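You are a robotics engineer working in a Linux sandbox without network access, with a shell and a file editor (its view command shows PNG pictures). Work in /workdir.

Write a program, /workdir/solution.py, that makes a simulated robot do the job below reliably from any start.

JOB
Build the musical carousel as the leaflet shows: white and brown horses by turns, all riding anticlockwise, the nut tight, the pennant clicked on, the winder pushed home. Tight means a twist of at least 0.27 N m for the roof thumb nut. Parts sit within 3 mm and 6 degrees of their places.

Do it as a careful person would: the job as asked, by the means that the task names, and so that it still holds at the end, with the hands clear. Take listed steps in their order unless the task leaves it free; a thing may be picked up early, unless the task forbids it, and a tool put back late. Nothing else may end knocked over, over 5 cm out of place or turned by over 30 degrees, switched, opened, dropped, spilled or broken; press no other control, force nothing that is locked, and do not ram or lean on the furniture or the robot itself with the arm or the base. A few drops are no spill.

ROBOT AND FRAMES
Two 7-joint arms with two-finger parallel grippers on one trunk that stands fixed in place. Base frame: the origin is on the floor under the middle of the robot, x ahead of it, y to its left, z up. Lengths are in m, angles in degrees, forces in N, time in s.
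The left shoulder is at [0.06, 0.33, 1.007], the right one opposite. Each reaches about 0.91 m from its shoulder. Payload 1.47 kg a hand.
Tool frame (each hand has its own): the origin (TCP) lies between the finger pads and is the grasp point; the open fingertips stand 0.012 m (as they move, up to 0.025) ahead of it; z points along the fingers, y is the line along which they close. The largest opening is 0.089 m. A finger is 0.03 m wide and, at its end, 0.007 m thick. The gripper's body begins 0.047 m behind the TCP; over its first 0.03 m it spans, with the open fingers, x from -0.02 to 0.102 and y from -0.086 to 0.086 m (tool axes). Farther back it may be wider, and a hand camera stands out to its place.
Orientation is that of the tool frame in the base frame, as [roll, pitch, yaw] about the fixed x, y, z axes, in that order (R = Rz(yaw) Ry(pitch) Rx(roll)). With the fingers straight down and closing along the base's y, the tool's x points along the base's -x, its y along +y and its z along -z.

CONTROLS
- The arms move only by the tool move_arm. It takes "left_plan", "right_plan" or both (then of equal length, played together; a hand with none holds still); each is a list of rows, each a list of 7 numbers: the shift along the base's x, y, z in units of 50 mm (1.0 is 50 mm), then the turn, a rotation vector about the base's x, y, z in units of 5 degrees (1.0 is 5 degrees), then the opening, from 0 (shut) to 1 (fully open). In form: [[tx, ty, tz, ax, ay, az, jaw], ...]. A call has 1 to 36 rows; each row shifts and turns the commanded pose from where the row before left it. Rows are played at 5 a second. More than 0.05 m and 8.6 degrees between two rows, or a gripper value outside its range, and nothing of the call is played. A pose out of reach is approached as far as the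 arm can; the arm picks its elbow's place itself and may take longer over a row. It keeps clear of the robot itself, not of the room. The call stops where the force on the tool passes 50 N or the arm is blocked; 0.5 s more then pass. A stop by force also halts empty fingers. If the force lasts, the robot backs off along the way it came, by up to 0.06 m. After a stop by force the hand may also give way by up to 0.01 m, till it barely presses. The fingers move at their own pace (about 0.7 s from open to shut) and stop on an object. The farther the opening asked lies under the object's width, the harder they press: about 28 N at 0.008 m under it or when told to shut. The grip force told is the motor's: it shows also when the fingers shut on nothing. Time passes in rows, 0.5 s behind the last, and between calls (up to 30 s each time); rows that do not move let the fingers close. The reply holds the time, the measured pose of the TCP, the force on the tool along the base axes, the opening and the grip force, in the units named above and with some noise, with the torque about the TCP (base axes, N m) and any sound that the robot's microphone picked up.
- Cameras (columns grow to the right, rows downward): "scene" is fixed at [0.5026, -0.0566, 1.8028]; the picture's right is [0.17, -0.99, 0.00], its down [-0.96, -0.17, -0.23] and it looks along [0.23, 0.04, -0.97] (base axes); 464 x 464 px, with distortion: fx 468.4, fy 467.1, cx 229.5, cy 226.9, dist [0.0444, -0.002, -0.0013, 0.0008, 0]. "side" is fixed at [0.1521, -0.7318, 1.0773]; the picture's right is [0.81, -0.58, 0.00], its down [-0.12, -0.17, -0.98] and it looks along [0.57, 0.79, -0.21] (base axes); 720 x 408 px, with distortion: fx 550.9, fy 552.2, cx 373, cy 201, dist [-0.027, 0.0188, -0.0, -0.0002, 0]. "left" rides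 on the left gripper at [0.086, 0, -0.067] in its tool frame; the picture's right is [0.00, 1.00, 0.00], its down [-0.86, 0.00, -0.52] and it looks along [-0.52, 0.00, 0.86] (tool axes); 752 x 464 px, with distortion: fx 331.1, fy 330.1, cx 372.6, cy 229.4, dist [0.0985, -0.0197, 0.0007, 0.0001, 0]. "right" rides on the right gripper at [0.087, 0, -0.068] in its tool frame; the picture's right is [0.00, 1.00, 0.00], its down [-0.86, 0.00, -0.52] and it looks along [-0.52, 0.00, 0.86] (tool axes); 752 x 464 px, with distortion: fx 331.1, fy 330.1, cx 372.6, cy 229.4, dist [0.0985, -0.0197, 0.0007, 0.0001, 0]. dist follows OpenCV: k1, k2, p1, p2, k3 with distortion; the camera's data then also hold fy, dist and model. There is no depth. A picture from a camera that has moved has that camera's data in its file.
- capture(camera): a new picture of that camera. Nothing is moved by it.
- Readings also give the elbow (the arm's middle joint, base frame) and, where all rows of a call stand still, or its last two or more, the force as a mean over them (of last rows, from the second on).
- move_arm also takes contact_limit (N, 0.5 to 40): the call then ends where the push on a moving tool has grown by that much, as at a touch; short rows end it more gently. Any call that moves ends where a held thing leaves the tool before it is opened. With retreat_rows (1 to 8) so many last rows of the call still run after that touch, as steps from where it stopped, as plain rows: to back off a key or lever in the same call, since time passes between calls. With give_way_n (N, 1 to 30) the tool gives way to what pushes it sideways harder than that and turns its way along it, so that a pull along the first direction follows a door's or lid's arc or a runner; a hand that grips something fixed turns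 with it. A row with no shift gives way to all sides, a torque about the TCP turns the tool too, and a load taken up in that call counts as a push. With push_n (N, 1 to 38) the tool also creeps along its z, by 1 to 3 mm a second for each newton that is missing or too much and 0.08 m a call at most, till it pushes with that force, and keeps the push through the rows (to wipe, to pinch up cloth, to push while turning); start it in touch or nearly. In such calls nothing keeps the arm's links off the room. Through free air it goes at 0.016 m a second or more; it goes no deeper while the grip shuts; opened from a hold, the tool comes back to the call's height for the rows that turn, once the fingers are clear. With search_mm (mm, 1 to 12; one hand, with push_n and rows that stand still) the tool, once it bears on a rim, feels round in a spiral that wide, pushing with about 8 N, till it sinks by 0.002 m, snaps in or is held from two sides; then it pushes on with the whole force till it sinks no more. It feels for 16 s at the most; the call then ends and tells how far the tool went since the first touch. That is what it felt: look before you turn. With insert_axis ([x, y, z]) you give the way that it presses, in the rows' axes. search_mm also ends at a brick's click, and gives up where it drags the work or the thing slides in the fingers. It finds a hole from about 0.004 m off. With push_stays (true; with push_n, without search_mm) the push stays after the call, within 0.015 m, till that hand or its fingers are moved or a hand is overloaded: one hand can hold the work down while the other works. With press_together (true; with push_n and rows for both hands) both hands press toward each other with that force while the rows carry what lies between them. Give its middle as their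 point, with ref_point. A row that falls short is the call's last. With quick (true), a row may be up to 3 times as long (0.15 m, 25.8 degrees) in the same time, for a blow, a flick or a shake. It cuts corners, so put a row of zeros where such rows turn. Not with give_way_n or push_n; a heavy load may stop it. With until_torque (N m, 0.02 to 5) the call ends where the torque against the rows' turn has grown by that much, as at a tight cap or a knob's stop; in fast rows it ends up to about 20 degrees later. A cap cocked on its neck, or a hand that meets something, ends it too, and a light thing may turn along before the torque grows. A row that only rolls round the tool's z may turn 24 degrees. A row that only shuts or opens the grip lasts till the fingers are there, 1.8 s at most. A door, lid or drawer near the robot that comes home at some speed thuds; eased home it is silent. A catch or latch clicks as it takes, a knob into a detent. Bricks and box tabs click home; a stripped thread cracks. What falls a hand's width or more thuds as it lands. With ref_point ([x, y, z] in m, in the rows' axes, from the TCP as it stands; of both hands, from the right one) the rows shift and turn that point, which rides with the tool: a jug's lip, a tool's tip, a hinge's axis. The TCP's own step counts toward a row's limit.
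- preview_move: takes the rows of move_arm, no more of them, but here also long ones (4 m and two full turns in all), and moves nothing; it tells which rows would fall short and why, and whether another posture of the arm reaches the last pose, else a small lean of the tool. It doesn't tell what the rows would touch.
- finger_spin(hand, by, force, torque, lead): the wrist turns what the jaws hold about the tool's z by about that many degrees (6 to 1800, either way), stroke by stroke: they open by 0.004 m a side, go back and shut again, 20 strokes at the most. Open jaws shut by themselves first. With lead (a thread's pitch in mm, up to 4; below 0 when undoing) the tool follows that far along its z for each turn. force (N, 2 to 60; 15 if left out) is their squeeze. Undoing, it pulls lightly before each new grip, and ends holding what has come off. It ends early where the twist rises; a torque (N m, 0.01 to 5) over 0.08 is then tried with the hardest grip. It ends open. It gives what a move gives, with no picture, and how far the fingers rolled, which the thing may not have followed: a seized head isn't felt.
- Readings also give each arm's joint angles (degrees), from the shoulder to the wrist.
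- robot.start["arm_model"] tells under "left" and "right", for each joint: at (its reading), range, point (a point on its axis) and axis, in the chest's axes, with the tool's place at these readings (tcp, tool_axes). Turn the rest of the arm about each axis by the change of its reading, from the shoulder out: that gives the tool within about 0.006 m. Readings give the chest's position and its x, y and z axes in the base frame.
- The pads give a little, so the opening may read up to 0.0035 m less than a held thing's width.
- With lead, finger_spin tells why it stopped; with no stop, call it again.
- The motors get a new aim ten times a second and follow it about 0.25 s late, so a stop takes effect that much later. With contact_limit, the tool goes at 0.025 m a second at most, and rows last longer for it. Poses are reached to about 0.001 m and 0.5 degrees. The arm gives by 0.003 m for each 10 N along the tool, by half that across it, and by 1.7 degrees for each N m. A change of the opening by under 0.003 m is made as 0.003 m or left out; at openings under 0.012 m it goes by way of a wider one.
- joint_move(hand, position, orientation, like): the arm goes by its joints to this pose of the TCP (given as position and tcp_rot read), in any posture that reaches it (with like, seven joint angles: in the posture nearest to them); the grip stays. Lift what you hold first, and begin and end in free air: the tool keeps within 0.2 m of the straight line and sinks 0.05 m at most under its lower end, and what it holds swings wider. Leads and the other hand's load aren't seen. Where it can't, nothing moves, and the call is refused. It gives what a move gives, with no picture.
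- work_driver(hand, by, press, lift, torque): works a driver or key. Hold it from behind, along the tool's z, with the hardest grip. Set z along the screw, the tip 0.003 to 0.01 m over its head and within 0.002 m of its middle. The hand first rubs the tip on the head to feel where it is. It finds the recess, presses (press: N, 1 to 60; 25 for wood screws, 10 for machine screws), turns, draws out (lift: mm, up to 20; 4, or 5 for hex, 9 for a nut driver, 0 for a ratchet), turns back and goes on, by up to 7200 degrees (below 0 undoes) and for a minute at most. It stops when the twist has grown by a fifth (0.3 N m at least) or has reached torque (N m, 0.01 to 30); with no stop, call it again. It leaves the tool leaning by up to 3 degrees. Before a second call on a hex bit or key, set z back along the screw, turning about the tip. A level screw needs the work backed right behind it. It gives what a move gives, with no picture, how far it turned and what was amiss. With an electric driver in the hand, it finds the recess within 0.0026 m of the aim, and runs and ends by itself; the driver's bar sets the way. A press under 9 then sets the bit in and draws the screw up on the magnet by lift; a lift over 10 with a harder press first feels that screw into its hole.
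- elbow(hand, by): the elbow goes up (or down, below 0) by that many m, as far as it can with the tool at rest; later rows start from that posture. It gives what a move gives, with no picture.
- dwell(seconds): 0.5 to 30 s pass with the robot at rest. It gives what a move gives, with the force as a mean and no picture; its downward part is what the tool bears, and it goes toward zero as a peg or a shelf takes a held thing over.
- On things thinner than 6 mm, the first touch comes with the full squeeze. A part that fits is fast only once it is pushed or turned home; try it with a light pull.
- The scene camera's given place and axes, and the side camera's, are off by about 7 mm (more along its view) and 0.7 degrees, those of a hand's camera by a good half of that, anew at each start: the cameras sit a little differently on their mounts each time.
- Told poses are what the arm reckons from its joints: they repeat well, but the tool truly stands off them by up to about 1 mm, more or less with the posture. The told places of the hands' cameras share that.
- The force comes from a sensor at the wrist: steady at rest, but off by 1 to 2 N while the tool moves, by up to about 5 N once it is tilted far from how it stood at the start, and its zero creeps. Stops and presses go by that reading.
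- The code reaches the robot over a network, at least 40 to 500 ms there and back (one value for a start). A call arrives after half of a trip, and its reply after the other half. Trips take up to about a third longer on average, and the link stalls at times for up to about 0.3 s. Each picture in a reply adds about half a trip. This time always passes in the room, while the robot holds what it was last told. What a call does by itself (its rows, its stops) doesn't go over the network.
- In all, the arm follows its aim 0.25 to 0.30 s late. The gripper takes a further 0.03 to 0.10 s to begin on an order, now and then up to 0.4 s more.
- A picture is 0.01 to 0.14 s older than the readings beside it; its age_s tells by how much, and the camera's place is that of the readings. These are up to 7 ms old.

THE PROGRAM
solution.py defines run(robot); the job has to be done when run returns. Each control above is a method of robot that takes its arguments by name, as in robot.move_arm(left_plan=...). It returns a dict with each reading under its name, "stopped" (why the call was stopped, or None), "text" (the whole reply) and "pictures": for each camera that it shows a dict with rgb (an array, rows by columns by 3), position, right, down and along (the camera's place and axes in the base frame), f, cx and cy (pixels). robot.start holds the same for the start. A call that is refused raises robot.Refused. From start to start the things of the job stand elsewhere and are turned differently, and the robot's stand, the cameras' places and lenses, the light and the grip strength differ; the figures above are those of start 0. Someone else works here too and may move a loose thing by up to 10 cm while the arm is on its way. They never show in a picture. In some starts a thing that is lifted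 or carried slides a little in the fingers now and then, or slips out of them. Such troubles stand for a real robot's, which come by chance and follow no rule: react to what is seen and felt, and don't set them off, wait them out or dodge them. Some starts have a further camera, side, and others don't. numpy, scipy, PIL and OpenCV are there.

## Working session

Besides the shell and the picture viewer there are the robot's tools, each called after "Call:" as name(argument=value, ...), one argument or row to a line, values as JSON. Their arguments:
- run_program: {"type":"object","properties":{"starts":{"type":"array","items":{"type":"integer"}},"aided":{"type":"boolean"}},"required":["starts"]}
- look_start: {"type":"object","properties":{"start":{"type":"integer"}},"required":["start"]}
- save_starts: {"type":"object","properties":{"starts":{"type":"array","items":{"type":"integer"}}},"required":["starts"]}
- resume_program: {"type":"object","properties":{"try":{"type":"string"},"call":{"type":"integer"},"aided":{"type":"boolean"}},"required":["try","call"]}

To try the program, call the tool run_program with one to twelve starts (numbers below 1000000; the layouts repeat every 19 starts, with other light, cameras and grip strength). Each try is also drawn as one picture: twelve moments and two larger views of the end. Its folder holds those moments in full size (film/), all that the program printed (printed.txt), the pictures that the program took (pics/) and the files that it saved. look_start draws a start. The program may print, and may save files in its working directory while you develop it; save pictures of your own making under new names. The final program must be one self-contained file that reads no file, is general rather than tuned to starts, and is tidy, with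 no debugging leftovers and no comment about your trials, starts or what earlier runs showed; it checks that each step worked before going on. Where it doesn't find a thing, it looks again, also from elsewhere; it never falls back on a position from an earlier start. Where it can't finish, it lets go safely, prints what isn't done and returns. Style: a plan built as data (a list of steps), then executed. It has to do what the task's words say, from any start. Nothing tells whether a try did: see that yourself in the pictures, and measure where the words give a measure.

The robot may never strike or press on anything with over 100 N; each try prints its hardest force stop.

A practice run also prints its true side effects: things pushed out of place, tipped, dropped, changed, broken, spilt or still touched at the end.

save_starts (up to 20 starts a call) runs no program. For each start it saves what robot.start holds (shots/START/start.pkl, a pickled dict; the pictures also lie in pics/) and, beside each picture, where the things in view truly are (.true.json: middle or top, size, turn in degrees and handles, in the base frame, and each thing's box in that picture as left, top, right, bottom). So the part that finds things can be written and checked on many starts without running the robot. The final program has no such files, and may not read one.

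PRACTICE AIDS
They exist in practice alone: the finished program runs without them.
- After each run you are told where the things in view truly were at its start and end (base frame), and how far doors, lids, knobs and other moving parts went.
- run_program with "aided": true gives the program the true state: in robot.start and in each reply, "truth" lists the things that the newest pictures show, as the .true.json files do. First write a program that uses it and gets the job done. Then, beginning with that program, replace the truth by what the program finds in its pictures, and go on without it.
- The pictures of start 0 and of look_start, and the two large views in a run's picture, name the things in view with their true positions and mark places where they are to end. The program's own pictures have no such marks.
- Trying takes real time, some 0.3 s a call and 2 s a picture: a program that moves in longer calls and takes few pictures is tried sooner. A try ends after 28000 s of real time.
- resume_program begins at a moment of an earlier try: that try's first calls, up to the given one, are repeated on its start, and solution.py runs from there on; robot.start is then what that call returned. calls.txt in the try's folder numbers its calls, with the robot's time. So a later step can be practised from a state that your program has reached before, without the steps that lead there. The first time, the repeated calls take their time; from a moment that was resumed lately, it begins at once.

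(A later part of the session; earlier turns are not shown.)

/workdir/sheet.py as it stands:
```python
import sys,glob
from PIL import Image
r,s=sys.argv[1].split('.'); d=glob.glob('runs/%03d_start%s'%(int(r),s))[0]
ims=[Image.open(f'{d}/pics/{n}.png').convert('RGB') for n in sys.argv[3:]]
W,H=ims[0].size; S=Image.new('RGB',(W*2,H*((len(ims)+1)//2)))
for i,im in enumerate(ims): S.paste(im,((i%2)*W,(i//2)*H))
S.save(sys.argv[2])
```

Call:
run_program(
  starts=[136,137,138,139,140,141,142,143,144,145,146,147],
  aided=false,
)

```text
start 136: the program ran to its end; ended at 1394 s after 609 calls; force stops 0; side effects: none; picture: runs/051_start136/film.png
truly, at the start (base frame, m): carousel drum middle [0.71, -0.002, 0.854], turned -90.0 degrees; music movement middle [0.585, 0.165, 0.762], turned -90.0 degrees; drum cover middle [0.78, 0.28, 0.756], turned -90.0 degrees; carousel platform middle [0.62, 0.283, 0.758], turned -90.0 degrees; white carousel horse middle [0.581, -0.137, 0.797], turned -90.0 degrees; brown carousel horse middle [0.581, -0.227, 0.797], turned -90.0 degrees; white carousel horse middle [0.581, -0.317, 0.797], turned -90.0 degrees; brown carousel horse middle [0.646, -0.182, 0.797], turned -90.0 degrees; mirror column middle [0.645, -0.285, 0.792], turned -90.0 degrees; carousel roof middle [0.77, -0.275, 0.769], turned -90.0 degrees; carousel winder middle [0.66, 0.164, 0.764], turned -90.0 degrees; roof thumb nut middle [0.58, 0.09, 0.761], turned -90.0 degrees; carousel pennant middle [0.58, -0.047, 0.768], turned -90.0 degrees
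truly, at the end (base frame, m): carousel drum middle [0.714, 0.005, 0.854], turned -93.0 degrees; music movement middle [0.713, -0.024, 0.774], turned -94.0 degrees; drum cover middle [0.714, 0.006, 0.796], turned -93.0 degrees; carousel platform middle [0.714, 0.006, 0.813], turned -95.0 degrees; white carousel horse middle [0.712, -0.038, 0.856], turned -4.0 degrees; brown carousel horse middle [0.761, 0.004, 0.856], turned 85.0 degrees; white carousel horse middle [0.716, 0.052, 0.856], turned 177.0 degrees; brown carousel horse middle [0.67, 0.008, 0.856], turned -94.0 degrees; mirror column middle [0.715, 0.006, 0.865], turned -93.0 degrees; carousel roof middle [0.715, 0.006, 0.928], turned -93.0 degrees; carousel winder middle [0.71, -0.067, 0.773], turned -93.0 degrees; roof thumb nut middle [0.714, 0.006, 0.961], turned -85.0 degrees; carousel pennant middle [0.714, -0.001, 0.985], turned -94.0 degrees
The carousel is built.

start 137: the program ran to its end; ended at 1473 s after 657 calls; force stops 0; side effects: none; picture: runs/051_start137/film.png
truly, at the start (base frame, m): carousel drum middle [0.706, -0.018, 0.854], turned -91.0 degrees; music movement middle [0.585, 0.151, 0.762], turned -91.0 degrees; drum cover middle [0.782, 0.262, 0.756], turned -91.0 degrees; carousel platform middle [0.622, 0.269, 0.758], turned -91.0 degrees; white carousel horse middle [0.574, -0.151, 0.797], turned -91.0 degrees; brown carousel horse middle [0.572, -0.241, 0.797], turned -91.0 degrees; white carousel horse middle [0.57, -0.331, 0.797], turned -91.0 degrees; brown carousel horse middle [0.638, -0.197, 0.797], turned -91.0 degrees; mirror column middle [0.635, -0.3, 0.792], turned -91.0 degrees; carousel roof middle [0.76, -0.293, 0.769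], turned -91.0 degrees; carousel winder middle [0.66, 0.149, 0.764], turned -91.0 degrees; roof thumb nut middle [0.578, 0.077, 0.761], turned -91.0 degrees; carousel pennant middle [0.575, -0.06, 0.768], turned -91.0 degrees; carousel project board middle [0.706, -0.016, 0.751], turned -91.0 degrees
truly, at the end (base frame, m): carousel drum middle [0.709, -0.014, 0.854], turned -92.0 degrees; music movement middle [0.709, -0.042, 0.774], turned -92.0 degrees; drum cover middle [0.709, -0.012, 0.796], turned -92.0 degrees; carousel platform middle [0.709, -0.012, 0.813], turned -92.0 degrees; white carousel horse middle [0.71, -0.057, 0.856], turned -4.0 degrees; brown carousel horse middle [0.664, -0.013, 0.856], turned -92.0 degrees; white carousel horse middle [0.709, 0.032, 0.856], turned -179.0 degrees; brown carousel horse middle [0.756, -0.012, 0.856], turned 85.0 degrees; mirror column middle [0.709, -0.013, 0.865], turned -81.0 degrees; carousel roof middle [0.709, -0.013, 0.928], turned -92.0 degrees; carousel winder middle [0.708, -0.086, 0.773], turned -92.0 degrees; roof thumb nut middle [0.709, -0.013, 0.961], turned -81.0 degrees; carousel pennant middle [0.709, -0.019, 0.985], turned -92.0 degrees
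The carousel is built.

start 138: the program ran to its end; ended at 1364 s after 618 calls; force stops 0; side effects: none; picture: runs/051_start138/film.png
truly, at the start (base frame, m): carousel drum middle [0.71, -0.002, 0.854], turned -90.0 degrees; music movement middle [0.585, 0.165, 0.762], turned -90.0 degrees; drum cover middle [0.78, 0.28, 0.756], turned -90.0 degrees; carousel platform middle [0.62, 0.283, 0.758], turned -90.0 degrees; white carousel horse middle [0.581, -0.137, 0.797], turned -90.0 degrees; brown carousel horse middle [0.582, -0.227, 0.797], turned -90.0 degrees; white carousel horse middle [0.581, -0.317, 0.797], turned -90.0 degrees; brown carousel horse middle [0.646, -0.182, 0.797], turned -90.0 degrees; mirror column middle [0.645, -0.285, 0.792], turned -90.0 degrees; carousel roof middle [0.77, -0.275, 0.769], turned -90.0 degrees; carousel winder middle [0.66, 0.165, 0.764], turned -90.0 degrees; roof thumb nut middle [0.58, 0.09, 0.761], turned -90.0 degrees; carousel pennant middle [0.58, -0.047, 0.768], turned -90.0 degrees; carousel project board middle [0.71, 0.0, 0.751], turned -90.0 degrees
truly, at the end (base frame, m): carousel drum middle [0.714, 0.001, 0.854], turned -90.0 degrees; music movement middle [0.714, -0.028, 0.774], turned -91.0 degrees; drum cover middle [0.714, 0.002, 0.796], turned -91.0 degrees; carousel platform middle [0.714, 0.002, 0.813], turned -91.0 degrees; white carousel horse middle [0.713, 0.046, 0.856], turned 180.0 degrees; brown carousel horse middle [0.67, 0.002, 0.856], turned -90.0 degrees; white carousel horse middle [0.715, -0.044, 0.856], turned -2.0 degrees; brown carousel horse middle [0.759, 0.004, 0.856], turned 88.0 degrees; mirror column middle [0.714, 0.002, 0.865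], turned -91.0 degrees; carousel roof middle [0.714, 0.002, 0.928], turned -91.0 degrees; carousel winder middle [0.713, -0.071, 0.773], turned -90.0 degrees; roof thumb nut middle [0.714, 0.003, 0.961], turned -81.0 degrees; carousel pennant middle [0.714, -0.004, 0.985], turned -91.0 degrees
The carousel is built.

start 139: the program ran to its end; ended at 1752 s after 706 calls; force stops 0; side effects: none; picture: runs/051_start139/film.png
truly, at the start (base frame, m): carousel drum middle [0.71, -0.002, 0.854], turned -90.0 degrees; music movement middle [0.585, 0.165, 0.762], turned -90.0 degrees; drum cover middle [0.78, 0.28, 0.756], turned -90.0 degrees; carousel platform middle [0.62, 0.283, 0.758], turned -90.0 degrees; white carousel horse middle [0.581, -0.137, 0.797], turned -90.0 degrees; brown carousel horse middle [0.581, -0.227, 0.797], turned -90.0 degrees; white carousel horse middle [0.581, -0.317, 0.797], turned -90.0 degrees; brown carousel horse middle [0.646, -0.182, 0.797], turned -90.0 degrees; mirror column middle [0.645, -0.285, 0.792], turned -90.0 degrees; carousel roof middle [0.77, -0.275, 0.769], turned -90.0 degrees; carousel winder middle [0.66, 0.164, 0.764], turned -90.0 degrees; roof thumb nut middle [0.58, 0.09, 0.761], turned -90.0 degrees; carousel pennant middle [0.58, -0.047, 0.768], turned -90.0 degrees; carousel project board middle [0.71, 0.0, 0.751], turned -90.0 degrees
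truly, at the end (base frame, m): carousel drum middle [0.714, 0.004, 0.854], turned -91.0 degrees; music movement middle [0.714, -0.024, 0.774], turned -92.0 degrees; drum cover middle [0.714, 0.005, 0.796], turned -94.0 degrees; carousel platform middle [0.714, 0.006, 0.813], turned -91.0 degrees; white carousel horse middle [0.713, -0.039, 0.856], turned -3.0 degrees; brown carousel horse middle [0.761, 0.006, 0.856], turned 88.0 degrees; white carousel horse middle [0.714, 0.049, 0.856], turned -179.0 degrees; brown carousel horse middle [0.668, 0.005, 0.856], turned -92.0 degrees; mirror column middle [0.714, 0.005, 0.865], turned -99.0 degrees; carousel roof middle [0.714, 0.005, 0.928], turned -91.0 degrees; carousel winder middle [0.712, -0.068, 0.773], turned -91.0 degrees; roof thumb nut middle [0.714, 0.006, 0.961], turned -82.0 degrees; carousel pennant middle [0.714, -0.001, 0.985], turned -91.0 degrees
Once more, since the cover isn't where it was.
Once more, since the first white horse sits 1.4 mm and 4.1 degrees off.
The carousel is built.

start 140: the program ran to its end; ended at 1480 s after 681 calls; force stops 0; side effects: none; picture: runs/051_start140/film.png
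truly, at the start (base frame, m): carousel drum middle [0.71, -0.002, 0.854], turned -90.0 degrees; music movement middle [0.585, 0.165, 0.762], turned -90.0 degrees; drum cover middle [0.78, 0.28, 0.756], turned -90.0 degrees; carousel platform middle [0.62, 0.283, 0.758], turned -90.0 degrees; white carousel horse middle [0.581, -0.137, 0.797], turned -90.0 degrees; brown carousel horse middle [0.581, -0.227, 0.797], turned -90.0 degrees; white carousel horse middle [0.581, -0.317, 0.797], turned -90.0 degrees; brown carousel horse middle [0.646, -0.182, 0.797], turned -90.0 degrees; mirror column middle [0.645, -0.285, 0.792], turned -90.0 degrees; carousel roof middle [0.77, -0.275, 0.769], turned -90.0 degrees; carousel winder middle [0.66, 0.164, 0.764], turned -90.0 degrees; roof thumb nut middle [0.58, 0.09, 0.761], turned -90.0 degrees; carousel pennant middle [0.58, -0.047, 0.768], turned -90.0 degrees; carousel project board middle [0.71, 0.0, 0.751], turned -90.0 degrees
truly, at the end (base frame, m): carousel drum middle [0.713, 0.002, 0.854], turned -91.0 degrees; music movement middle [0.712, -0.026, 0.774], turned -92.0 degrees; drum cover middle [0.713, 0.003, 0.796], turned -91.0 degrees; carousel platform middle [0.713, 0.004, 0.813], turned -92.0 degrees; white carousel horse middle [0.713, -0.043, 0.856], turned -3.0 degrees; brown carousel horse middle [0.666, 0.004, 0.856], turned -91.0 degrees; white carousel horse middle [0.713, 0.047, 0.856], turned 179.0 degrees; brown carousel horse middle [0.758, 0.004, 0.856], turned 86.0 degrees; mirror column middle [0.713, 0.003, 0.865], turned -91.0 degrees; carousel roof middle [0.713, 0.004, 0.928], turned -91.0 degrees; carousel winder middle [0.711, -0.07, 0.773], turned -91.0 degrees; roof thumb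 nut middle [0.713, 0.004, 0.961], turned -82.0 degrees; carousel pennant middle [0.713, -0.003, 0.985], turned -89.0 degrees
Once more, since the second brown horse has shifted too far in the fingers.
The carousel is built.

start 141: the program ran to its end; ended at 1514 s after 692 calls; force stops 0; side effects: none; picture: runs/051_start141/film.png
truly, at the start (base frame, m): carousel drum middle [0.712, -0.008, 0.854], turned -90.0 degrees; music movement middle [0.587, 0.158, 0.762], turned -90.0 degrees; drum cover middle [0.781, 0.274, 0.756], turned -90.0 degrees; carousel platform middle [0.621, 0.276, 0.758], turned -90.0 degrees; white carousel horse middle [0.584, -0.144, 0.797], turned -90.0 degrees; brown carousel horse middle [0.584, -0.234, 0.797], turned -90.0 degrees; white carousel horse middle [0.584, -0.324, 0.797], turned -90.0 degrees; brown carousel horse middle [0.649, -0.189, 0.797], turned -90.0 degrees; mirror column middle [0.648, -0.292, 0.792], turned -90.0 degrees; carousel roof middle [0.773, -0.281, 0.769], turned -90.0 degrees; carousel winder middle [0.662, 0.158, 0.764], turned -90.0 degrees; roof thumb nut middle [0.582, 0.083, 0.761], turned -90.0 degrees; carousel pennant middle [0.582, -0.053, 0.768], turned -90.0 degrees; carousel project board middle [0.712, -0.006, 0.751], turned -90.0 degrees
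truly, at the end (base frame, m): carousel drum middle [0.716, -0.002, 0.854], turned -90.0 degrees; music movement middle [0.716, -0.031, 0.774], turned -91.0 degrees; drum cover middle [0.716, -0.001, 0.796], turned -88.0 degrees; carousel platform middle [0.716, -0.001, 0.813], turned -92.0 degrees; white carousel horse middle [0.717, -0.046, 0.856], turned -4.0 degrees; brown carousel horse middle [0.67, -0.002, 0.856], turned -91.0 degrees; white carousel horse middle [0.716, 0.046, 0.856], turned -180.0 degrees; brown carousel horse middle [0.762, -0.001, 0.856], turned 86.0 degrees; mirror column middle [0.716, -0.001, 0.865], turned -91.0 degrees; carousel roof middle [0.716, -0.001, 0.928], turned -91.0 degrees; carousel winder middle [0.715, -0.074, 0.773], turned -90.0 degrees; roof thumb nut middle [0.716, -0.001, 0.961], turned -72.0 degrees; carousel pennant middle [0.716, -0.007, 0.985], turned -91.0 degrees
Once more, since the roof slipped out of the fingers.
The carousel is built.

start 142: the program ran to its end; ended at 1297 s after 399 calls; force stops 0; side effects: none; picture: runs/051_start142/film.png
truly, at the start (base frame, m): carousel drum middle [0.706, -0.008, 0.854], turned -92.0 degrees; music movement middle [0.587, 0.162, 0.762], turned -92.0 degrees; drum cover middle [0.785, 0.271, 0.756], turned -92.0 degrees; carousel platform middle [0.625, 0.279, 0.758], turned -92.0 degrees; white carousel horse middle [0.574, -0.14, 0.797], turned -92.0 degrees; brown carousel horse middle [0.571, -0.23, 0.797], turned -92.0 degrees; white carousel horse middle [0.568, -0.32, 0.797], turned -92.0 degrees; brown carousel horse middle [0.637, -0.187, 0.797], turned -92.0 degrees; mirror column middle [0.633, -0.289, 0.792],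 turned -92.0 degrees; carousel roof middle [0.758, -0.283, 0.769], turned -92.0 degrees; carousel winder middle [0.662, 0.159, 0.764], turned -92.0 degrees; roof thumb nut middle [0.579, 0.087, 0.761], turned -92.0 degrees; carousel pennant middle [0.575, -0.049, 0.768], turned -92.0 degrees; carousel project board middle [0.706, -0.007, 0.751], turned -92.0 degrees
truly, at the end (base frame, m): carousel drum middle [0.706, -0.004, 0.854], turned -92.0 degrees; music movement middle [0.706, -0.033, 0.774], turned -92.0 degrees; drum cover middle [0.706, -0.003, 0.796], turned -92.0 degrees; carousel platform middle [0.707, -0.002, 0.813], turned 178.0 degrees; white carousel horse middle [0.574, -0.141, 0.797], turned -92.0 degrees; brown carousel horse middle [0.572, -0.231, 0.797], turned -92.0 degrees; white carousel horse middle [0.569, -0.321, 0.797], turned -92.0 degrees; brown carousel horse middle [0.635, -0.061, 0.755], turned 60.0 degrees; mirror column middle [0.633, -0.289, 0.792], turned -92.0 degrees; carousel roof middle [0.758, -0.283, 0.769], turned -92.0 degrees; carousel winder middle [0.704, -0.076, 0.773], turned -92.0 degrees; roof thumb nut middle [0.579, 0.087, 0.761], turned -92.0 degrees; carousel pennant middle [0.575, -0.049, 0.768], turned -92.0 degrees
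Once more, since the platform slipped out of the fingers.
Once more, since the first brown horse slipped out of the fingers.
Once more, since no hand can take the first brown horse as it lies.
Once more, since no hand can take the first brown horse as it lies.
Once more, since no hand can take the first brown horse as it lies.
Once more, since no hand can take the first brown horse as it lies.
Once more, since no hand can take the first brown horse as it lies.
Stopped, since no hand can take the first brown horse as it lies.
Not done: mount the first brown horse, mount the second brown horse, mount the first white horse, mount the second white horse, straighten the first brown horse, straighten the second brown horse, straighten the first white horse, straighten the second white horse, set in the column, set in the roof, screw on the nut, tighten the nut, set in the pennant, click on the pennant, push home the winder, level the winder.

start 143: the program ran to its end; ended at 1274 s after 612 calls; force stops 0; side effects: none; picture: runs/051_start143/film.png
truly, at the start (base frame, m): carousel drum middle [0.708, 0.017, 0.854], turned -90.0 degrees; music movement middle [0.581, 0.182, 0.762], turned -90.0 degrees; drum cover middle [0.775, 0.299, 0.756], turned -90.0 degrees; carousel platform middle [0.615, 0.301, 0.758], turned -90.0 degrees; white carousel horse middle [0.58, -0.12, 0.797], turned -90.0 degrees; brown carousel horse middle [0.581, -0.21, 0.797], turned -90.0 degrees; white carousel horse middle [0.582, -0.3, 0.797], turned -90.0 degrees; brown carousel horse middle [0.646, -0.164, 0.797], turned -90.0 degrees; mirror column middle [0.645, -0.267, 0.792], turned -90.0 degrees; carousel roof middle [0.77, -0.256, 0.769], turned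 -90.0 degrees; carousel winder middle [0.656, 0.183, 0.764], turned -90.0 degrees; roof thumb nut middle [0.577, 0.107, 0.761], turned -90.0 degrees; carousel pennant middle [0.578, -0.029, 0.768], turned -90.0 degrees; carousel project board middle [0.708, 0.019, 0.751], turned -90.0 degrees
truly, at the end (base frame, m): carousel drum middle [0.711, 0.022, 0.854], turned -91.0 degrees; music movement middle [0.711, -0.007, 0.774], turned -92.0 degrees; drum cover middle [0.711, 0.023, 0.796], turned -86.0 degrees; carousel platform middle [0.711, 0.023, 0.813], turned -92.0 degrees; white carousel horse middle [0.712, -0.022, 0.856], turned -4.0 degrees; brown carousel horse middle [0.667, 0.023, 0.856], turned -90.0 degrees; white carousel horse middle [0.71, 0.068, 0.856], turned -180.0 degrees; brown carousel horse middle [0.754, 0.023, 0.856], turned 87.0 degrees; mirror column middle [0.711, 0.023, 0.865], turned -91.0 degrees; carousel roof middle [0.711, 0.023, 0.928], turned -91.0 degrees; carousel winder middle [0.71, -0.051, 0.773], turned -91.0 degrees; roof thumb nut middle [0.711, 0.023, 0.961], turned -76.0 degrees; carousel pennant middle [0.711, 0.016, 0.985], turned -90.0 degrees
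Once more, since the first white horse sits 0.5 mm and 4.4 degrees off.
The carousel is built.

start 144: the program ran to its end; ended at 1292 s after 638 calls; force stops 0; side effects: none; picture: runs/051_start144/film.png
truly, at the start (base frame, m): carousel drum middle [0.71, -0.002, 0.854], turned -90.0 degrees; music movement middle [0.585, 0.165, 0.762], turned -90.0 degrees; drum cover middle [0.78, 0.28, 0.756], turned -90.0 degrees; carousel platform middle [0.62, 0.283, 0.758], turned -90.0 degrees; white carousel horse middle [0.581, -0.137, 0.797], turned -90.0 degrees; brown carousel horse middle [0.581, -0.227, 0.797], turned -90.0 degrees; white carousel horse middle [0.581, -0.317, 0.797], turned -90.0 degrees; brown carousel horse middle [0.646, -0.182, 0.797], turned -90.0 degrees; mirror column middle [0.645, -0.285, 0.792], turned -90.0 degrees; carousel roof middle [0.77, -0.275, 0.769], turned -90.0 degrees; carousel winder middle [0.66, 0.164, 0.764], turned -90.0 degrees; roof thumb nut middle [0.58, 0.09, 0.761], turned -90.0 degrees; carousel pennant middle [0.58, -0.047, 0.768], turned -90.0 degrees
truly, at the end (base frame, m): carousel drum middle [0.711, 0.001, 0.854], turned -91.0 degrees; music movement middle [0.711, -0.027, 0.774], turned -92.0 degrees; drum cover middle [0.711, 0.002, 0.796], turned -91.0 degrees; carousel platform middle [0.711, 0.002, 0.813], turned -92.0 degrees; white carousel horse middle [0.71, -0.043, 0.856], turned -2.0 degrees; brown carousel horse middle [0.666, 0.002, 0.856], turned -90.0 degrees; white carousel horse middle [0.71, 0.047, 0.856], turned 179.0 degrees; brown carousel horse middle [0.758, 0.003, 0.856], turned 88.0 degrees; mirror column middle [0.712, 0.003, 0.865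], turned -91.0 degrees; carousel roof middle [0.712, 0.002, 0.928], turned -92.0 degrees; carousel winder middle [0.71, -0.071, 0.773], turned -91.0 degrees; roof thumb nut middle [0.711, 0.003, 0.961], turned -77.0 degrees; carousel pennant middle [0.711, -0.004, 0.985], turned -93.0 degrees
Once more, since the first white horse sits 0.4 mm and 5.8 degrees off.
The carousel is built.

start 145: the program ran to its end; ended at 1288 s after 619 calls; force stops 0; side effects: none; picture: runs/051_start145/film.png
truly, at the start (base frame, m): carousel drum middle [0.709, 0.017, 0.854], turned -90.0 degrees; music movement middle [0.584, 0.183, 0.762], turned -90.0 degrees; drum cover middle [0.779, 0.298, 0.756], turned -90.0 degrees; carousel platform middle [0.619, 0.301, 0.758], turned -90.0 degrees; white carousel horse middle [0.581, -0.119, 0.797], turned -90.0 degrees; brown carousel horse middle [0.581, -0.209, 0.797], turned -90.0 degrees; white carousel horse middle [0.581, -0.299, 0.797], turned -90.0 degrees; brown carousel horse middle [0.646, -0.164, 0.797], turned -90.0 degrees; mirror column middle [0.645, -0.267, 0.792], turned -90.0 degrees; carousel roof middle [0.77, -0.257, 0.769], turned -90.0 degrees; carousel winder middle [0.659, 0.183, 0.764], turned -90.0 degrees; roof thumb nut middle [0.579, 0.108, 0.761], turned -90.0 degrees; carousel pennant middle [0.579, -0.029, 0.768], turned -90.0 degrees; carousel project board middle [0.709, 0.018, 0.751], turned -90.0 degrees
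truly, at the end (base frame, m): carousel drum middle [0.712, 0.022, 0.854], turned -90.0 degrees; music movement middle [0.712, -0.007, 0.774], turned -91.0 degrees; drum cover middle [0.712, 0.024, 0.796], turned -90.0 degrees; carousel platform middle [0.712, 0.024, 0.813], turned -92.0 degrees; white carousel horse middle [0.712, -0.021, 0.856], turned -2.0 degrees; brown carousel horse middle [0.755, 0.024, 0.856], turned 87.0 degrees; white carousel horse middle [0.711, 0.067, 0.856], turned 179.0 degrees; brown carousel horse middle [0.665, 0.024, 0.856], turned -94.0 degrees; mirror column middle [0.712, 0.023, 0.865], turned -90.0 degrees; carousel roof middle [0.712, 0.023, 0.928], turned -91.0 degrees; carousel winder middle [0.711, -0.05, 0.773], turned -90.0 degrees; roof thumb nut middle [0.712, 0.023, 0.961], turned -79.0 degrees; carousel pennant middle [0.712, 0.017, 0.985], turned -91.0 degrees
The carousel is built.

start 146: the program ran to its end; ended at 1258 s after 628 calls; force stops 0; side effects: none; picture: runs/051_start146/film.png
truly, at the start (base frame, m): carousel drum middle [0.71, -0.002, 0.854], turned -90.0 degrees; music movement middle [0.585, 0.165, 0.762], turned -90.0 degrees; drum cover middle [0.78, 0.28, 0.756], turned -90.0 degrees; carousel platform middle [0.62, 0.283, 0.758], turned -90.0 degrees; white carousel horse middle [0.581, -0.137, 0.797], turned -90.0 degrees; brown carousel horse middle [0.581, -0.227, 0.797], turned -90.0 degrees; white carousel horse middle [0.581, -0.317, 0.797], turned -90.0 degrees; brown carousel horse middle [0.646, -0.182, 0.797], turned -90.0 degrees; mirror column middle [0.645, -0.285, 0.792], turned -90.0 degrees; carousel roof middle [0.77, -0.275, 0.769],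 turned -90.0 degrees; carousel winder middle [0.66, 0.164, 0.764], turned -90.0 degrees; roof thumb nut middle [0.58, 0.09, 0.761], turned -90.0 degrees; carousel pennant middle [0.58, -0.047, 0.768], turned -90.0 degrees; carousel project board middle [0.71, 0.0, 0.751], turned -90.0 degrees
truly, at the end (base frame, m): carousel drum middle [0.716, 0.002, 0.854], turned -95.0 degrees; music movement middle [0.714, -0.026, 0.774], turned -95.0 degrees; drum cover middle [0.716, 0.004, 0.796], turned -95.0 degrees; carousel platform middle [0.716, 0.004, 0.813], turned -96.0 degrees; white carousel horse middle [0.714, -0.041, 0.856], turned -7.0 degrees; brown carousel horse middle [0.763, 0.001, 0.856], turned 82.0 degrees; white carousel horse middle [0.719, 0.049, 0.856], turned 176.0 degrees; brown carousel horse middle [0.67, 0.007, 0.856], turned -97.0 degrees; mirror column middle [0.717, 0.003, 0.865], turned -96.0 degrees; carousel roof middle [0.717, 0.003, 0.928], turned -96.0 degrees; carousel winder middle [0.71, -0.07, 0.773], turned -95.0 degrees; roof thumb nut middle [0.716, 0.004, 0.961], turned -88.0 degrees; carousel pennant middle [0.716, -0.003, 0.985], turned -96.0 degrees
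Once more, since the platform sits 0.2 mm and 4.8 degrees off.
The carousel is built.

start 147: the program ran to its end; ended at 1617 s after 740 calls; force stops 0; side effects: none; picture: runs/051_start147/film.png
truly, at the start (base frame, m): carousel drum middle [0.71, 0.014, 0.854], turned -91.0 degrees; music movement middle [0.588, 0.183, 0.762], turned -91.0 degrees; drum cover middle [0.785, 0.294, 0.756], turned -91.0 degrees; carousel platform middle [0.625, 0.3, 0.758], turned -91.0 degrees; white carousel horse middle [0.579, -0.12, 0.797], turned -91.0 degrees; brown carousel horse middle [0.577, -0.21, 0.797], turned -91.0 degrees; white carousel horse middle [0.575, -0.3, 0.797], turned -91.0 degrees; brown carousel horse middle [0.643, -0.166, 0.797], turned -91.0 degrees; mirror column middle [0.64, -0.268, 0.792], turned -91.0 degrees; carousel roof middle [0.765, -0.261, 0.769], turned -91.0 degrees; carousel winder middle [0.663, 0.181, 0.764], turned -91.0 degrees; roof thumb nut middle [0.582, 0.108, 0.761], turned -91.0 degrees; carousel pennant middle [0.579, -0.029, 0.768], turned -91.0 degrees; carousel project board middle [0.71, 0.015, 0.751], turned -91.0 degrees
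truly, at the end (base frame, m): carousel drum middle [0.712, 0.019, 0.854], turned -92.0 degrees; music movement middle [0.711, -0.009, 0.774], turned -92.0 degrees; drum cover middle [0.712, 0.021, 0.796], turned -91.0 degrees; carousel platform middle [0.712, 0.02, 0.813], turned -93.0 degrees; white carousel horse middle [0.712, -0.025, 0.856], turned -4.0 degrees; brown carousel horse middle [0.667, 0.021, 0.856], turned -94.0 degrees; white carousel horse middle [0.713, 0.064, 0.856], turned 178.0 degrees; brown carousel horse middle [0.759, 0.019, 0.856], turned 86.0 degrees; mirror column middle [0.712, 0.021, 0.865], turned -91.0 degrees; carousel roof middle [0.712, 0.021, 0.928], turned -92.0 degrees; carousel winder middle [0.709, -0.053, 0.773], turned -92.0 degrees; roof thumb nut middle [0.712, 0.021, 0.961], turned -81.0 degrees; carousel pennant middle [0.712, 0.014, 0.985], turned -90.0 degrees
Once more, since the second brown horse slipped out of the fingers.
Once more, since the second brown horse didn't stay as it was set down.
The carousel is built.
```

```bash
cd /workdir; ls runs/051_start142 runs/051_start142/film; ls runs/051_start142/pics | grep png | tail -20
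```

```text
runs/051_start142:
calls.txt
film
film.png
pics
printed.txt
solution.py

runs/051_start142/film:
00_0s.png
01_50s.png
02_108s.png
03_159s.png
04_228s.png
05_291s.png
06_414s.png
07_511s.png
08_736s.png
09_1022s.png
10_1135s.png
11_1297s.png
397_left.png
399_left.png
401_left.png
405_right.png
407_right.png
409_right.png
411_right.png
413_right.png
420_left.png
421_right.png
427_left.png
429_left.png
431_left.png
433_left.png
435_left.png
438_right.png
441_right.png
443_right.png
445_right.png
447_right.png
```

View /workdir/runs/051_start142/film.png

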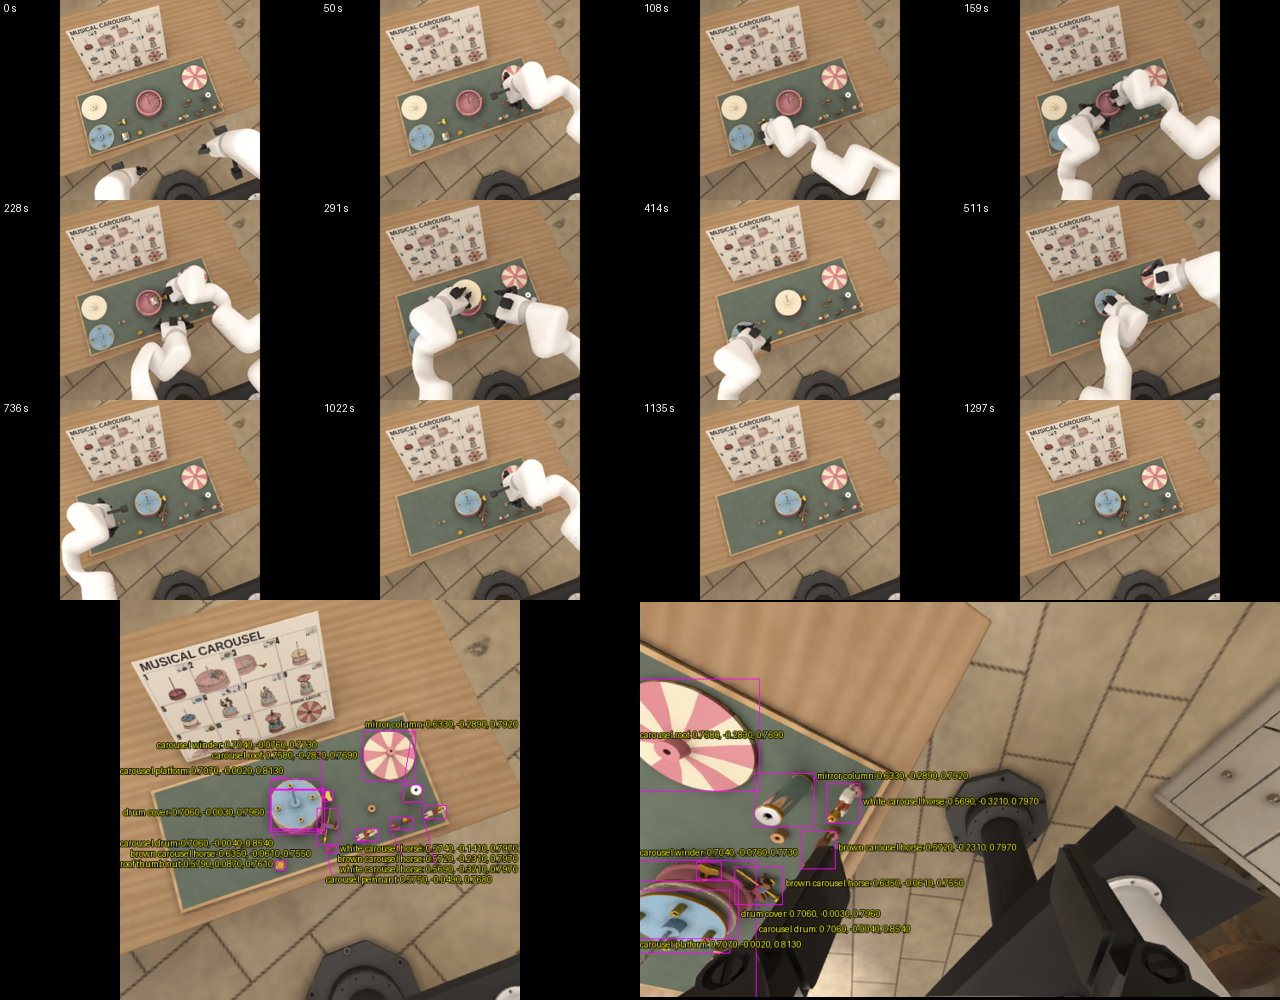

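View /workdir/runs/051_start147/film.png

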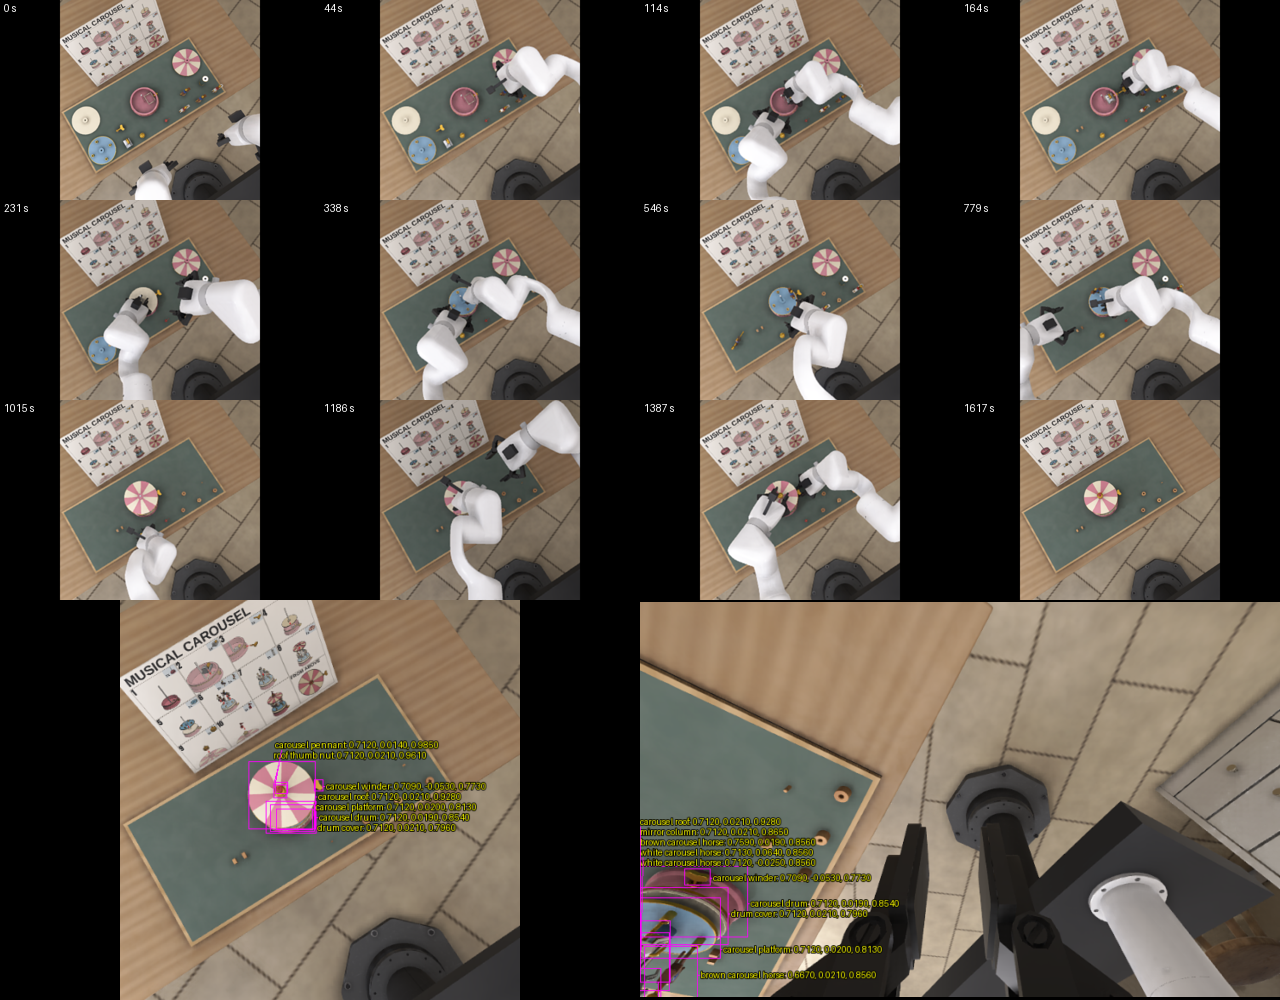

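```bash
cd /workdir && cat src/f_grip.py; cat t25.py; cat t38.py; sed -n 1,40p t14.py; grep -n "HORSE\|def horse" -A3 src/b_kit.py | head -70
```

```text
# ---------------------------------------------------------------- choosing a grip

ALL_ROUND = range(0, 360, 10)
BACK_OFF, LIFT = shift(z=-0.06), shift(z=0.025)


@dataclass
class Grip:
    """The tool's pose in the part's frame, the part's width there, and the openings to take and leave it.

    A grip that holds less surely than the others has a `cost`; its fingers may come too deep by `spare`.
    They are driven to the opening `shut`, which for a gentle hold is only a little under the width.
    """
    tool: np.ndarray
    width: float
    wide: float
    loose: float
    cost: float
    spare: float = 0
    shut: float = 0


def grips(width, corner, headings, tilts, inset=0, play=(16, 8), cost=0, spare=0, shut=0):
    """Grips whose lowest finger corner lies `inset` short of the point `corner`; all in mm."""
    return [Grip(shift(*np.array(corner) * MM) @ turn(z=heading) @ shift(-np.sign(tilt) * inset * MM)
                 @ leaning(0, tilt) @ shift(-np.sign(tilt) * 15 * MM, 0, -fingertips(width * MM)),
                 width * MM, (width + play[0]) * MM, (width + play[1]) * MM, cost, spare * MM, shut * MM)
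            for tilt in tilts for heading in headings]


def grips_as_it_lies(part):
    """Grips from above at the part's holds, with the fingers closing level; those by a pad's edge cost more."""
    found = []
    for rank, (width, frames) in enumerate(part.holds):
        slopes = np.abs((part.pose @ frames)[:, 2, 1])
        level = frames[slopes < min(slopes.min() + 0.04, 0.5)]
        for frame, tilt, aside, deep in product(level[::len(level) // 13 + 1], ALL_ROUND,
                                                (-12, -9, -5, 0, 5, 9, 12), (2, 3.5, 5.5, 9, 15)):
            tool = frame @ leaning(0, tilt) @ shift(aside * MM, 0, deep * MM - fingertips(width))
            if (part.pose @ tool)[2, 2] < -0.35:
                cost = rank + 3 / deep + 3 / (15 - abs(aside))
                found.append(Grip(tool, width, width + 14 * MM, width + 12 * MM, cost))
    return found


def awkwardness(hand, stations, points, limit):
    """How near the arm comes to its limits and to the points, at these poses with these openings."""
    total = 0
    for pose, opening in stations:
        joints = hand.chain.posture(pose) if total < limit else None
        if joints is None:
            return np.inf
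        total += strain(joints) ** 8 + 3 * MM / max(hand.clearance(pose, opening, points, joints), 1e-6)
        total += 2 * any(alike(pose, missed, 0.03, 25) for missed in hand.missed)
    return total


def fits(grip, part):
    """Whether the fingers touch the part nowhere but where they grip it."""
    points = apply(inv(grip.tool), np.r_[part.surface, part.surface + grip.spare * UP])
    return all(solid.distance(points) > 0 for opening in (grip.width + 2.5 * MM, grip.loose, grip.wide)
               for solid in gripper_solids(round(opening / MM)))


def choose_grip(bench, step, hands):
    """The hand, grip and seat with which the part is best taken and set in, or None."""
    part, base, felt = bench.named(step.part), bench.named(step.base), bench.board.pose[2, 3]
    ground, seats = min(felt, part.lowest), step.seats(part, base)
    possible = [grip for grip in step.grips
                if underside(part.pose @ grip.tool, grip.width) > ground + 0.4 * MM and fits(grip, part)]
    wheeled = [turn(z=share * (step.wheel - base.wheeled)) for share in (0.5, 1) if step.wheel]
    best, choice = 15.0, None
    for hand in hands:
        other = bench.other(hand)
        points = bench.obstacles(hand, without=[part] + [other] * (not other.held))
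        takes = [part.pose @ grip.tool for grip in possible]
        taking = [grip.cost + awkwardness(hand, [(take, grip.wide), (take @ BACK_OFF, grip.wide)], points, best)
                  for grip, take in zip(possible, takes)]
        costs = np.add.outer(taking, [cost for cost, _ in seats]) + 2 * max(0, -hand.outward * part.pose[1, 3])
        for which, where in zip(*np.unravel_index(np.argsort(costs, axis=None), costs.shape)):
            if costs[which, where] > best:
                break
            grip, seat = possible[which], seats[where][1]
            leave, *later = [base.pose @ onward @ seat @ grip.tool for onward in (np.eye(4), *wheeled)]
            if underside(leave, grip.width) < felt + 0.4 * MM:
                continue
            swing = abs(hand.chain.wound(takes[which]) - hand.chain.wound(leave))
            cost = costs[which, where] + swing / 600 + 2 * (swing > 15) + 3 * (swing > 200)
            stations = [(pose @ back, grip.loose) for pose in (leave, *later) for back in (np.eye(4), BACK_OFF)]
            stations.append((base.pose @ step.before(seat) @ grip.tool, grip.width))
            cost += awkwardness(hand, stations, points, best - cost)
            if cost < best:
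                best, choice = cost, (hand, grip, seat)
    return choice


def easy_stroke(hand, place, grip, angle):
    """The grip turned anticlockwise round a place, in steps of 6 degrees, over the arc that strains the arm least."""
    poses = sorted((turn(z=yaw) @ grip.tool for yaw in range(0, 360, 6)),
                   key=lambda pose: hand.chain.wound(place @ pose))
    postures = [hand.chain.posture(place @ pose) for pose in poses]
    strains = np.array([1.5 if joints is None else strain(joints) for joints in postures])
    count = angle // 6 + 1
    first = np.convolve(strains ** 8, np.ones(count), "valid").argmin()
    if strains.min() > 1:
        raise Trouble(f"the {hand.side} hand doesn't reach the nut")
    return [poses[index] for index in range(first, first + count) if strains[index] < 1]
"""planner-only recovery of parts lying at random: t25.py PART FROM TO"""
from t17 import *
name=sys.argv[1]
for seed in range(int(sys.argv[2]),int(sys.argv[3])):
    rng=np.random.default_rng(seed); ks=[k for k,st in enumerate(PLAN) if name in st.part and st.part not in [s.part for s in PLAN[:k]]]; i=ks[rng.integers(len(ks))]
    D=load_state('38.74',25).parts['drum'].pose; b=built(*D[:2,3],yaw_of(D),i,'38.74',25); p=b.parts[PLAN[i].part]; home=p.pose[:3,3]
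    tree=KDTree(np.concatenate([apply(t.pose,t.surface)[:,:2] for t in b.things[1:] if t is not p]))
    while True:
        lie={'horse':turn(x=90*rng.choice([-1,1])),'column':turn(x=90),'pennant':turn(x=90*rng.choice([-1,1])),'nut':turn(x=rng.choice([0,90,135])),'winder':turn(x=rng.choice([0])),
             'movement':turn(x=rng.choice([0,90,-90]))}.get(name,np.eye(4))
        at=home+rng.uniform(0,1)**2*(D[:3,3]-home)+rng.normal(0,0.045,3); 
        p.pose=shift(at[0],at[1],b.board.pose[2,3])@turn(z=rng.uniform(0,360))@p.resting(lie); p.fallen=True
        if at[0]>0.56 and tree.query(apply(p.pose,p.surface)[:,:2])[0].min()>1*MM: break
    t=time.time(); print(seed,p.name[:8],'(%.0f %.0f dir%.0f t%.0f)'%(*p.middle[:2]/MM,np.degrees(np.arctan2(p.pose[1,2],p.pose[0,2])),tilt_of(p.pose)),*chain(b,PLAN[i]),'%.0fs'%(time.time()-t),sep='|',flush=True)
"""horses: chosen lift and the route from it"""
from t14 import *
for run in sys.argv[1].split(','):
    D=load_state(run,25).parts['drum'].pose; print(run)
    for i,st in enumerate(PLAN):
        if st.action is not Task.mount: continue
        b=built(*D[:2,3],yaw_of(D),i,run,25); p=b.parts[st.part]; T=Task(b,st)
        T.hand,T.grip,T.seat=h,g,seat=choose_grip(b,st,b.hands); take=p.pose@g.tool
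        put(h,take,g.width); h.held=p; p.parent=h; p.local=inv(g.tool); t=time.time()
        got=[]; h.move=lambda *poses,**k: got.extend(poses); T.lift(); put(h,got[-1],g.width); lean=tilt_of(p.pose); t1=time.time()-t
        r=h.route(T.before(),b.obstacles(h),b.edge)
        if r is None: print(st.part,lean,'NONE'); continue
        P=np.array([apply(q@p.local,p.surface.mean(0)) for q in [h.pose]+r]); Q=np.array([q[:3,3] for q in [h.pose]+r])
        keys=[0]+[k for k in range(1,len(Q)) if norm(Q[k]-Q[k-1])<1e-6 and np.allclose(r[k-1],r[k-2])]
        print('  %-19s lean %.0f'%(st.part,lean),len(r),'rows',*['(%.0f %.0f %.0f t%.0f)'%(*P[k,:2]/MM,(Q[k,2]-take[2,3])/MM,tilt_of(([h.pose]+r)[k]@p.local)) for k in keys],'%.1f+%.1fs'%(t1,time.time()-t),flush=True)
from off import *
def why(b,step,gs=None,hands=None,held=False):
    part,base=b.named(step.part),b.named(step.base)
    for hand in hands or b.hands:
        pts=b.obstacles(hand,without=[part]+[b.other(hand)]*(not held)); out=[]
        for g in gs or step.grips:
            if not fits(g,part): continue
            seat=step.seats(part,base)[0][1]; take,leave=part.pose@g.tool,base.pose@seat@g.tool; s=''
            st=[(take,g.wide),(take@BACK_OFF,g.wide),(leave,g.loose),(base.pose@step.before(seat)@g.tool,g.width),(leave@BACK_OFF,g.loose)]
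            if step.wheel: st.append((base.pose@turn(z=step.wheel)@seat@g.tool,g.loose))
            for pose,op in st:
                j=hand.chain.posture(pose); s+=' J' if j is None else ' H' if underside(pose,op)<0.7494 else ' %d/%d'%(100*strain(j),1000*hand.clearance(pose,op,pts,j))
            if s.count('J')<3: out.append('%.0f,%.0f:%s'%(heading_of(g.tool),180-tilt_of(g.tool),s))
        print(hand.side,'; '.join(out))
def put(h,pose,width):
    h.told=pose; h.error=np.eye(4); h.width=h.opening=width; h.reply=dict(h.reply); h.reply[h.side+'_joint angles']=h.chain.posture(pose)
def built(x,y,yaw,upto,run='32.3',call=25):
    b=load_state(run,call); d=b.parts['drum']; d.pose=shift(x,y,d.pose[2,3])@turn(z=yaw)
    for st in PLAN[:upto]:
        p=b.parts[st.part]; p.parent,p.local=b.parts[st.base],st.seat
        if st.wheel>0: p.parent.local=p.parent.local@turn(z=st.wheel); p.parent.wheeled=90
    for h in b.hands: put(h,h.rest,WIDEST)
    return b
if __name__=='__main__':
  for x,y,yaw in ((0.71,0,-90),(0.70,0.018,-92),(0.72,0.03,-88),(0.70,-0.02,-93),(0.715,-0.02,-90),(0.725,0,-95)):
    b=built(x,y,yaw,11); print('==',x,y,yaw)
    try:
        h,g,seat=choose_grip(b,HOLD_WINDER,b.hands); put(h,b.parts['winder'].pose@g.tool,g.width); h.held=b.parts['winder']; print('hold',h.side,180-tilt_of(g.tool))
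    except Trouble as e: print(e); why(b,HOLD_WINDER); continue

    try:
        h,g,seat=choose_grip(b,PLAN[11],[b.other(h)]); print('->',h.side,heading_of(g.tool))
        h.opening=0.05; r=h.route(b.parts['nut'].pose@g.tool@BACK_OFF,b.obstacles(h),b.edge); print('route',r and len(r))
    except Trouble as e: print(e)
54:def horse(coat, saddle):
55-    legs = ([(12, 43), (16, 46), (22.3, 41), (20, 38)],
56-            [(19.6, 40), (22.3, 41), (20.9, 32.6), (18, 32.6)],
57-            [(-17, 44), (-13, 44), (-14.2, 36.5), (-17.1, 38.5)],
```

```bash
cd /workdir && python sheet.py 51.142 v/x.png 441_right 443_right 445_right 435_left
```

```text
(no output)
```

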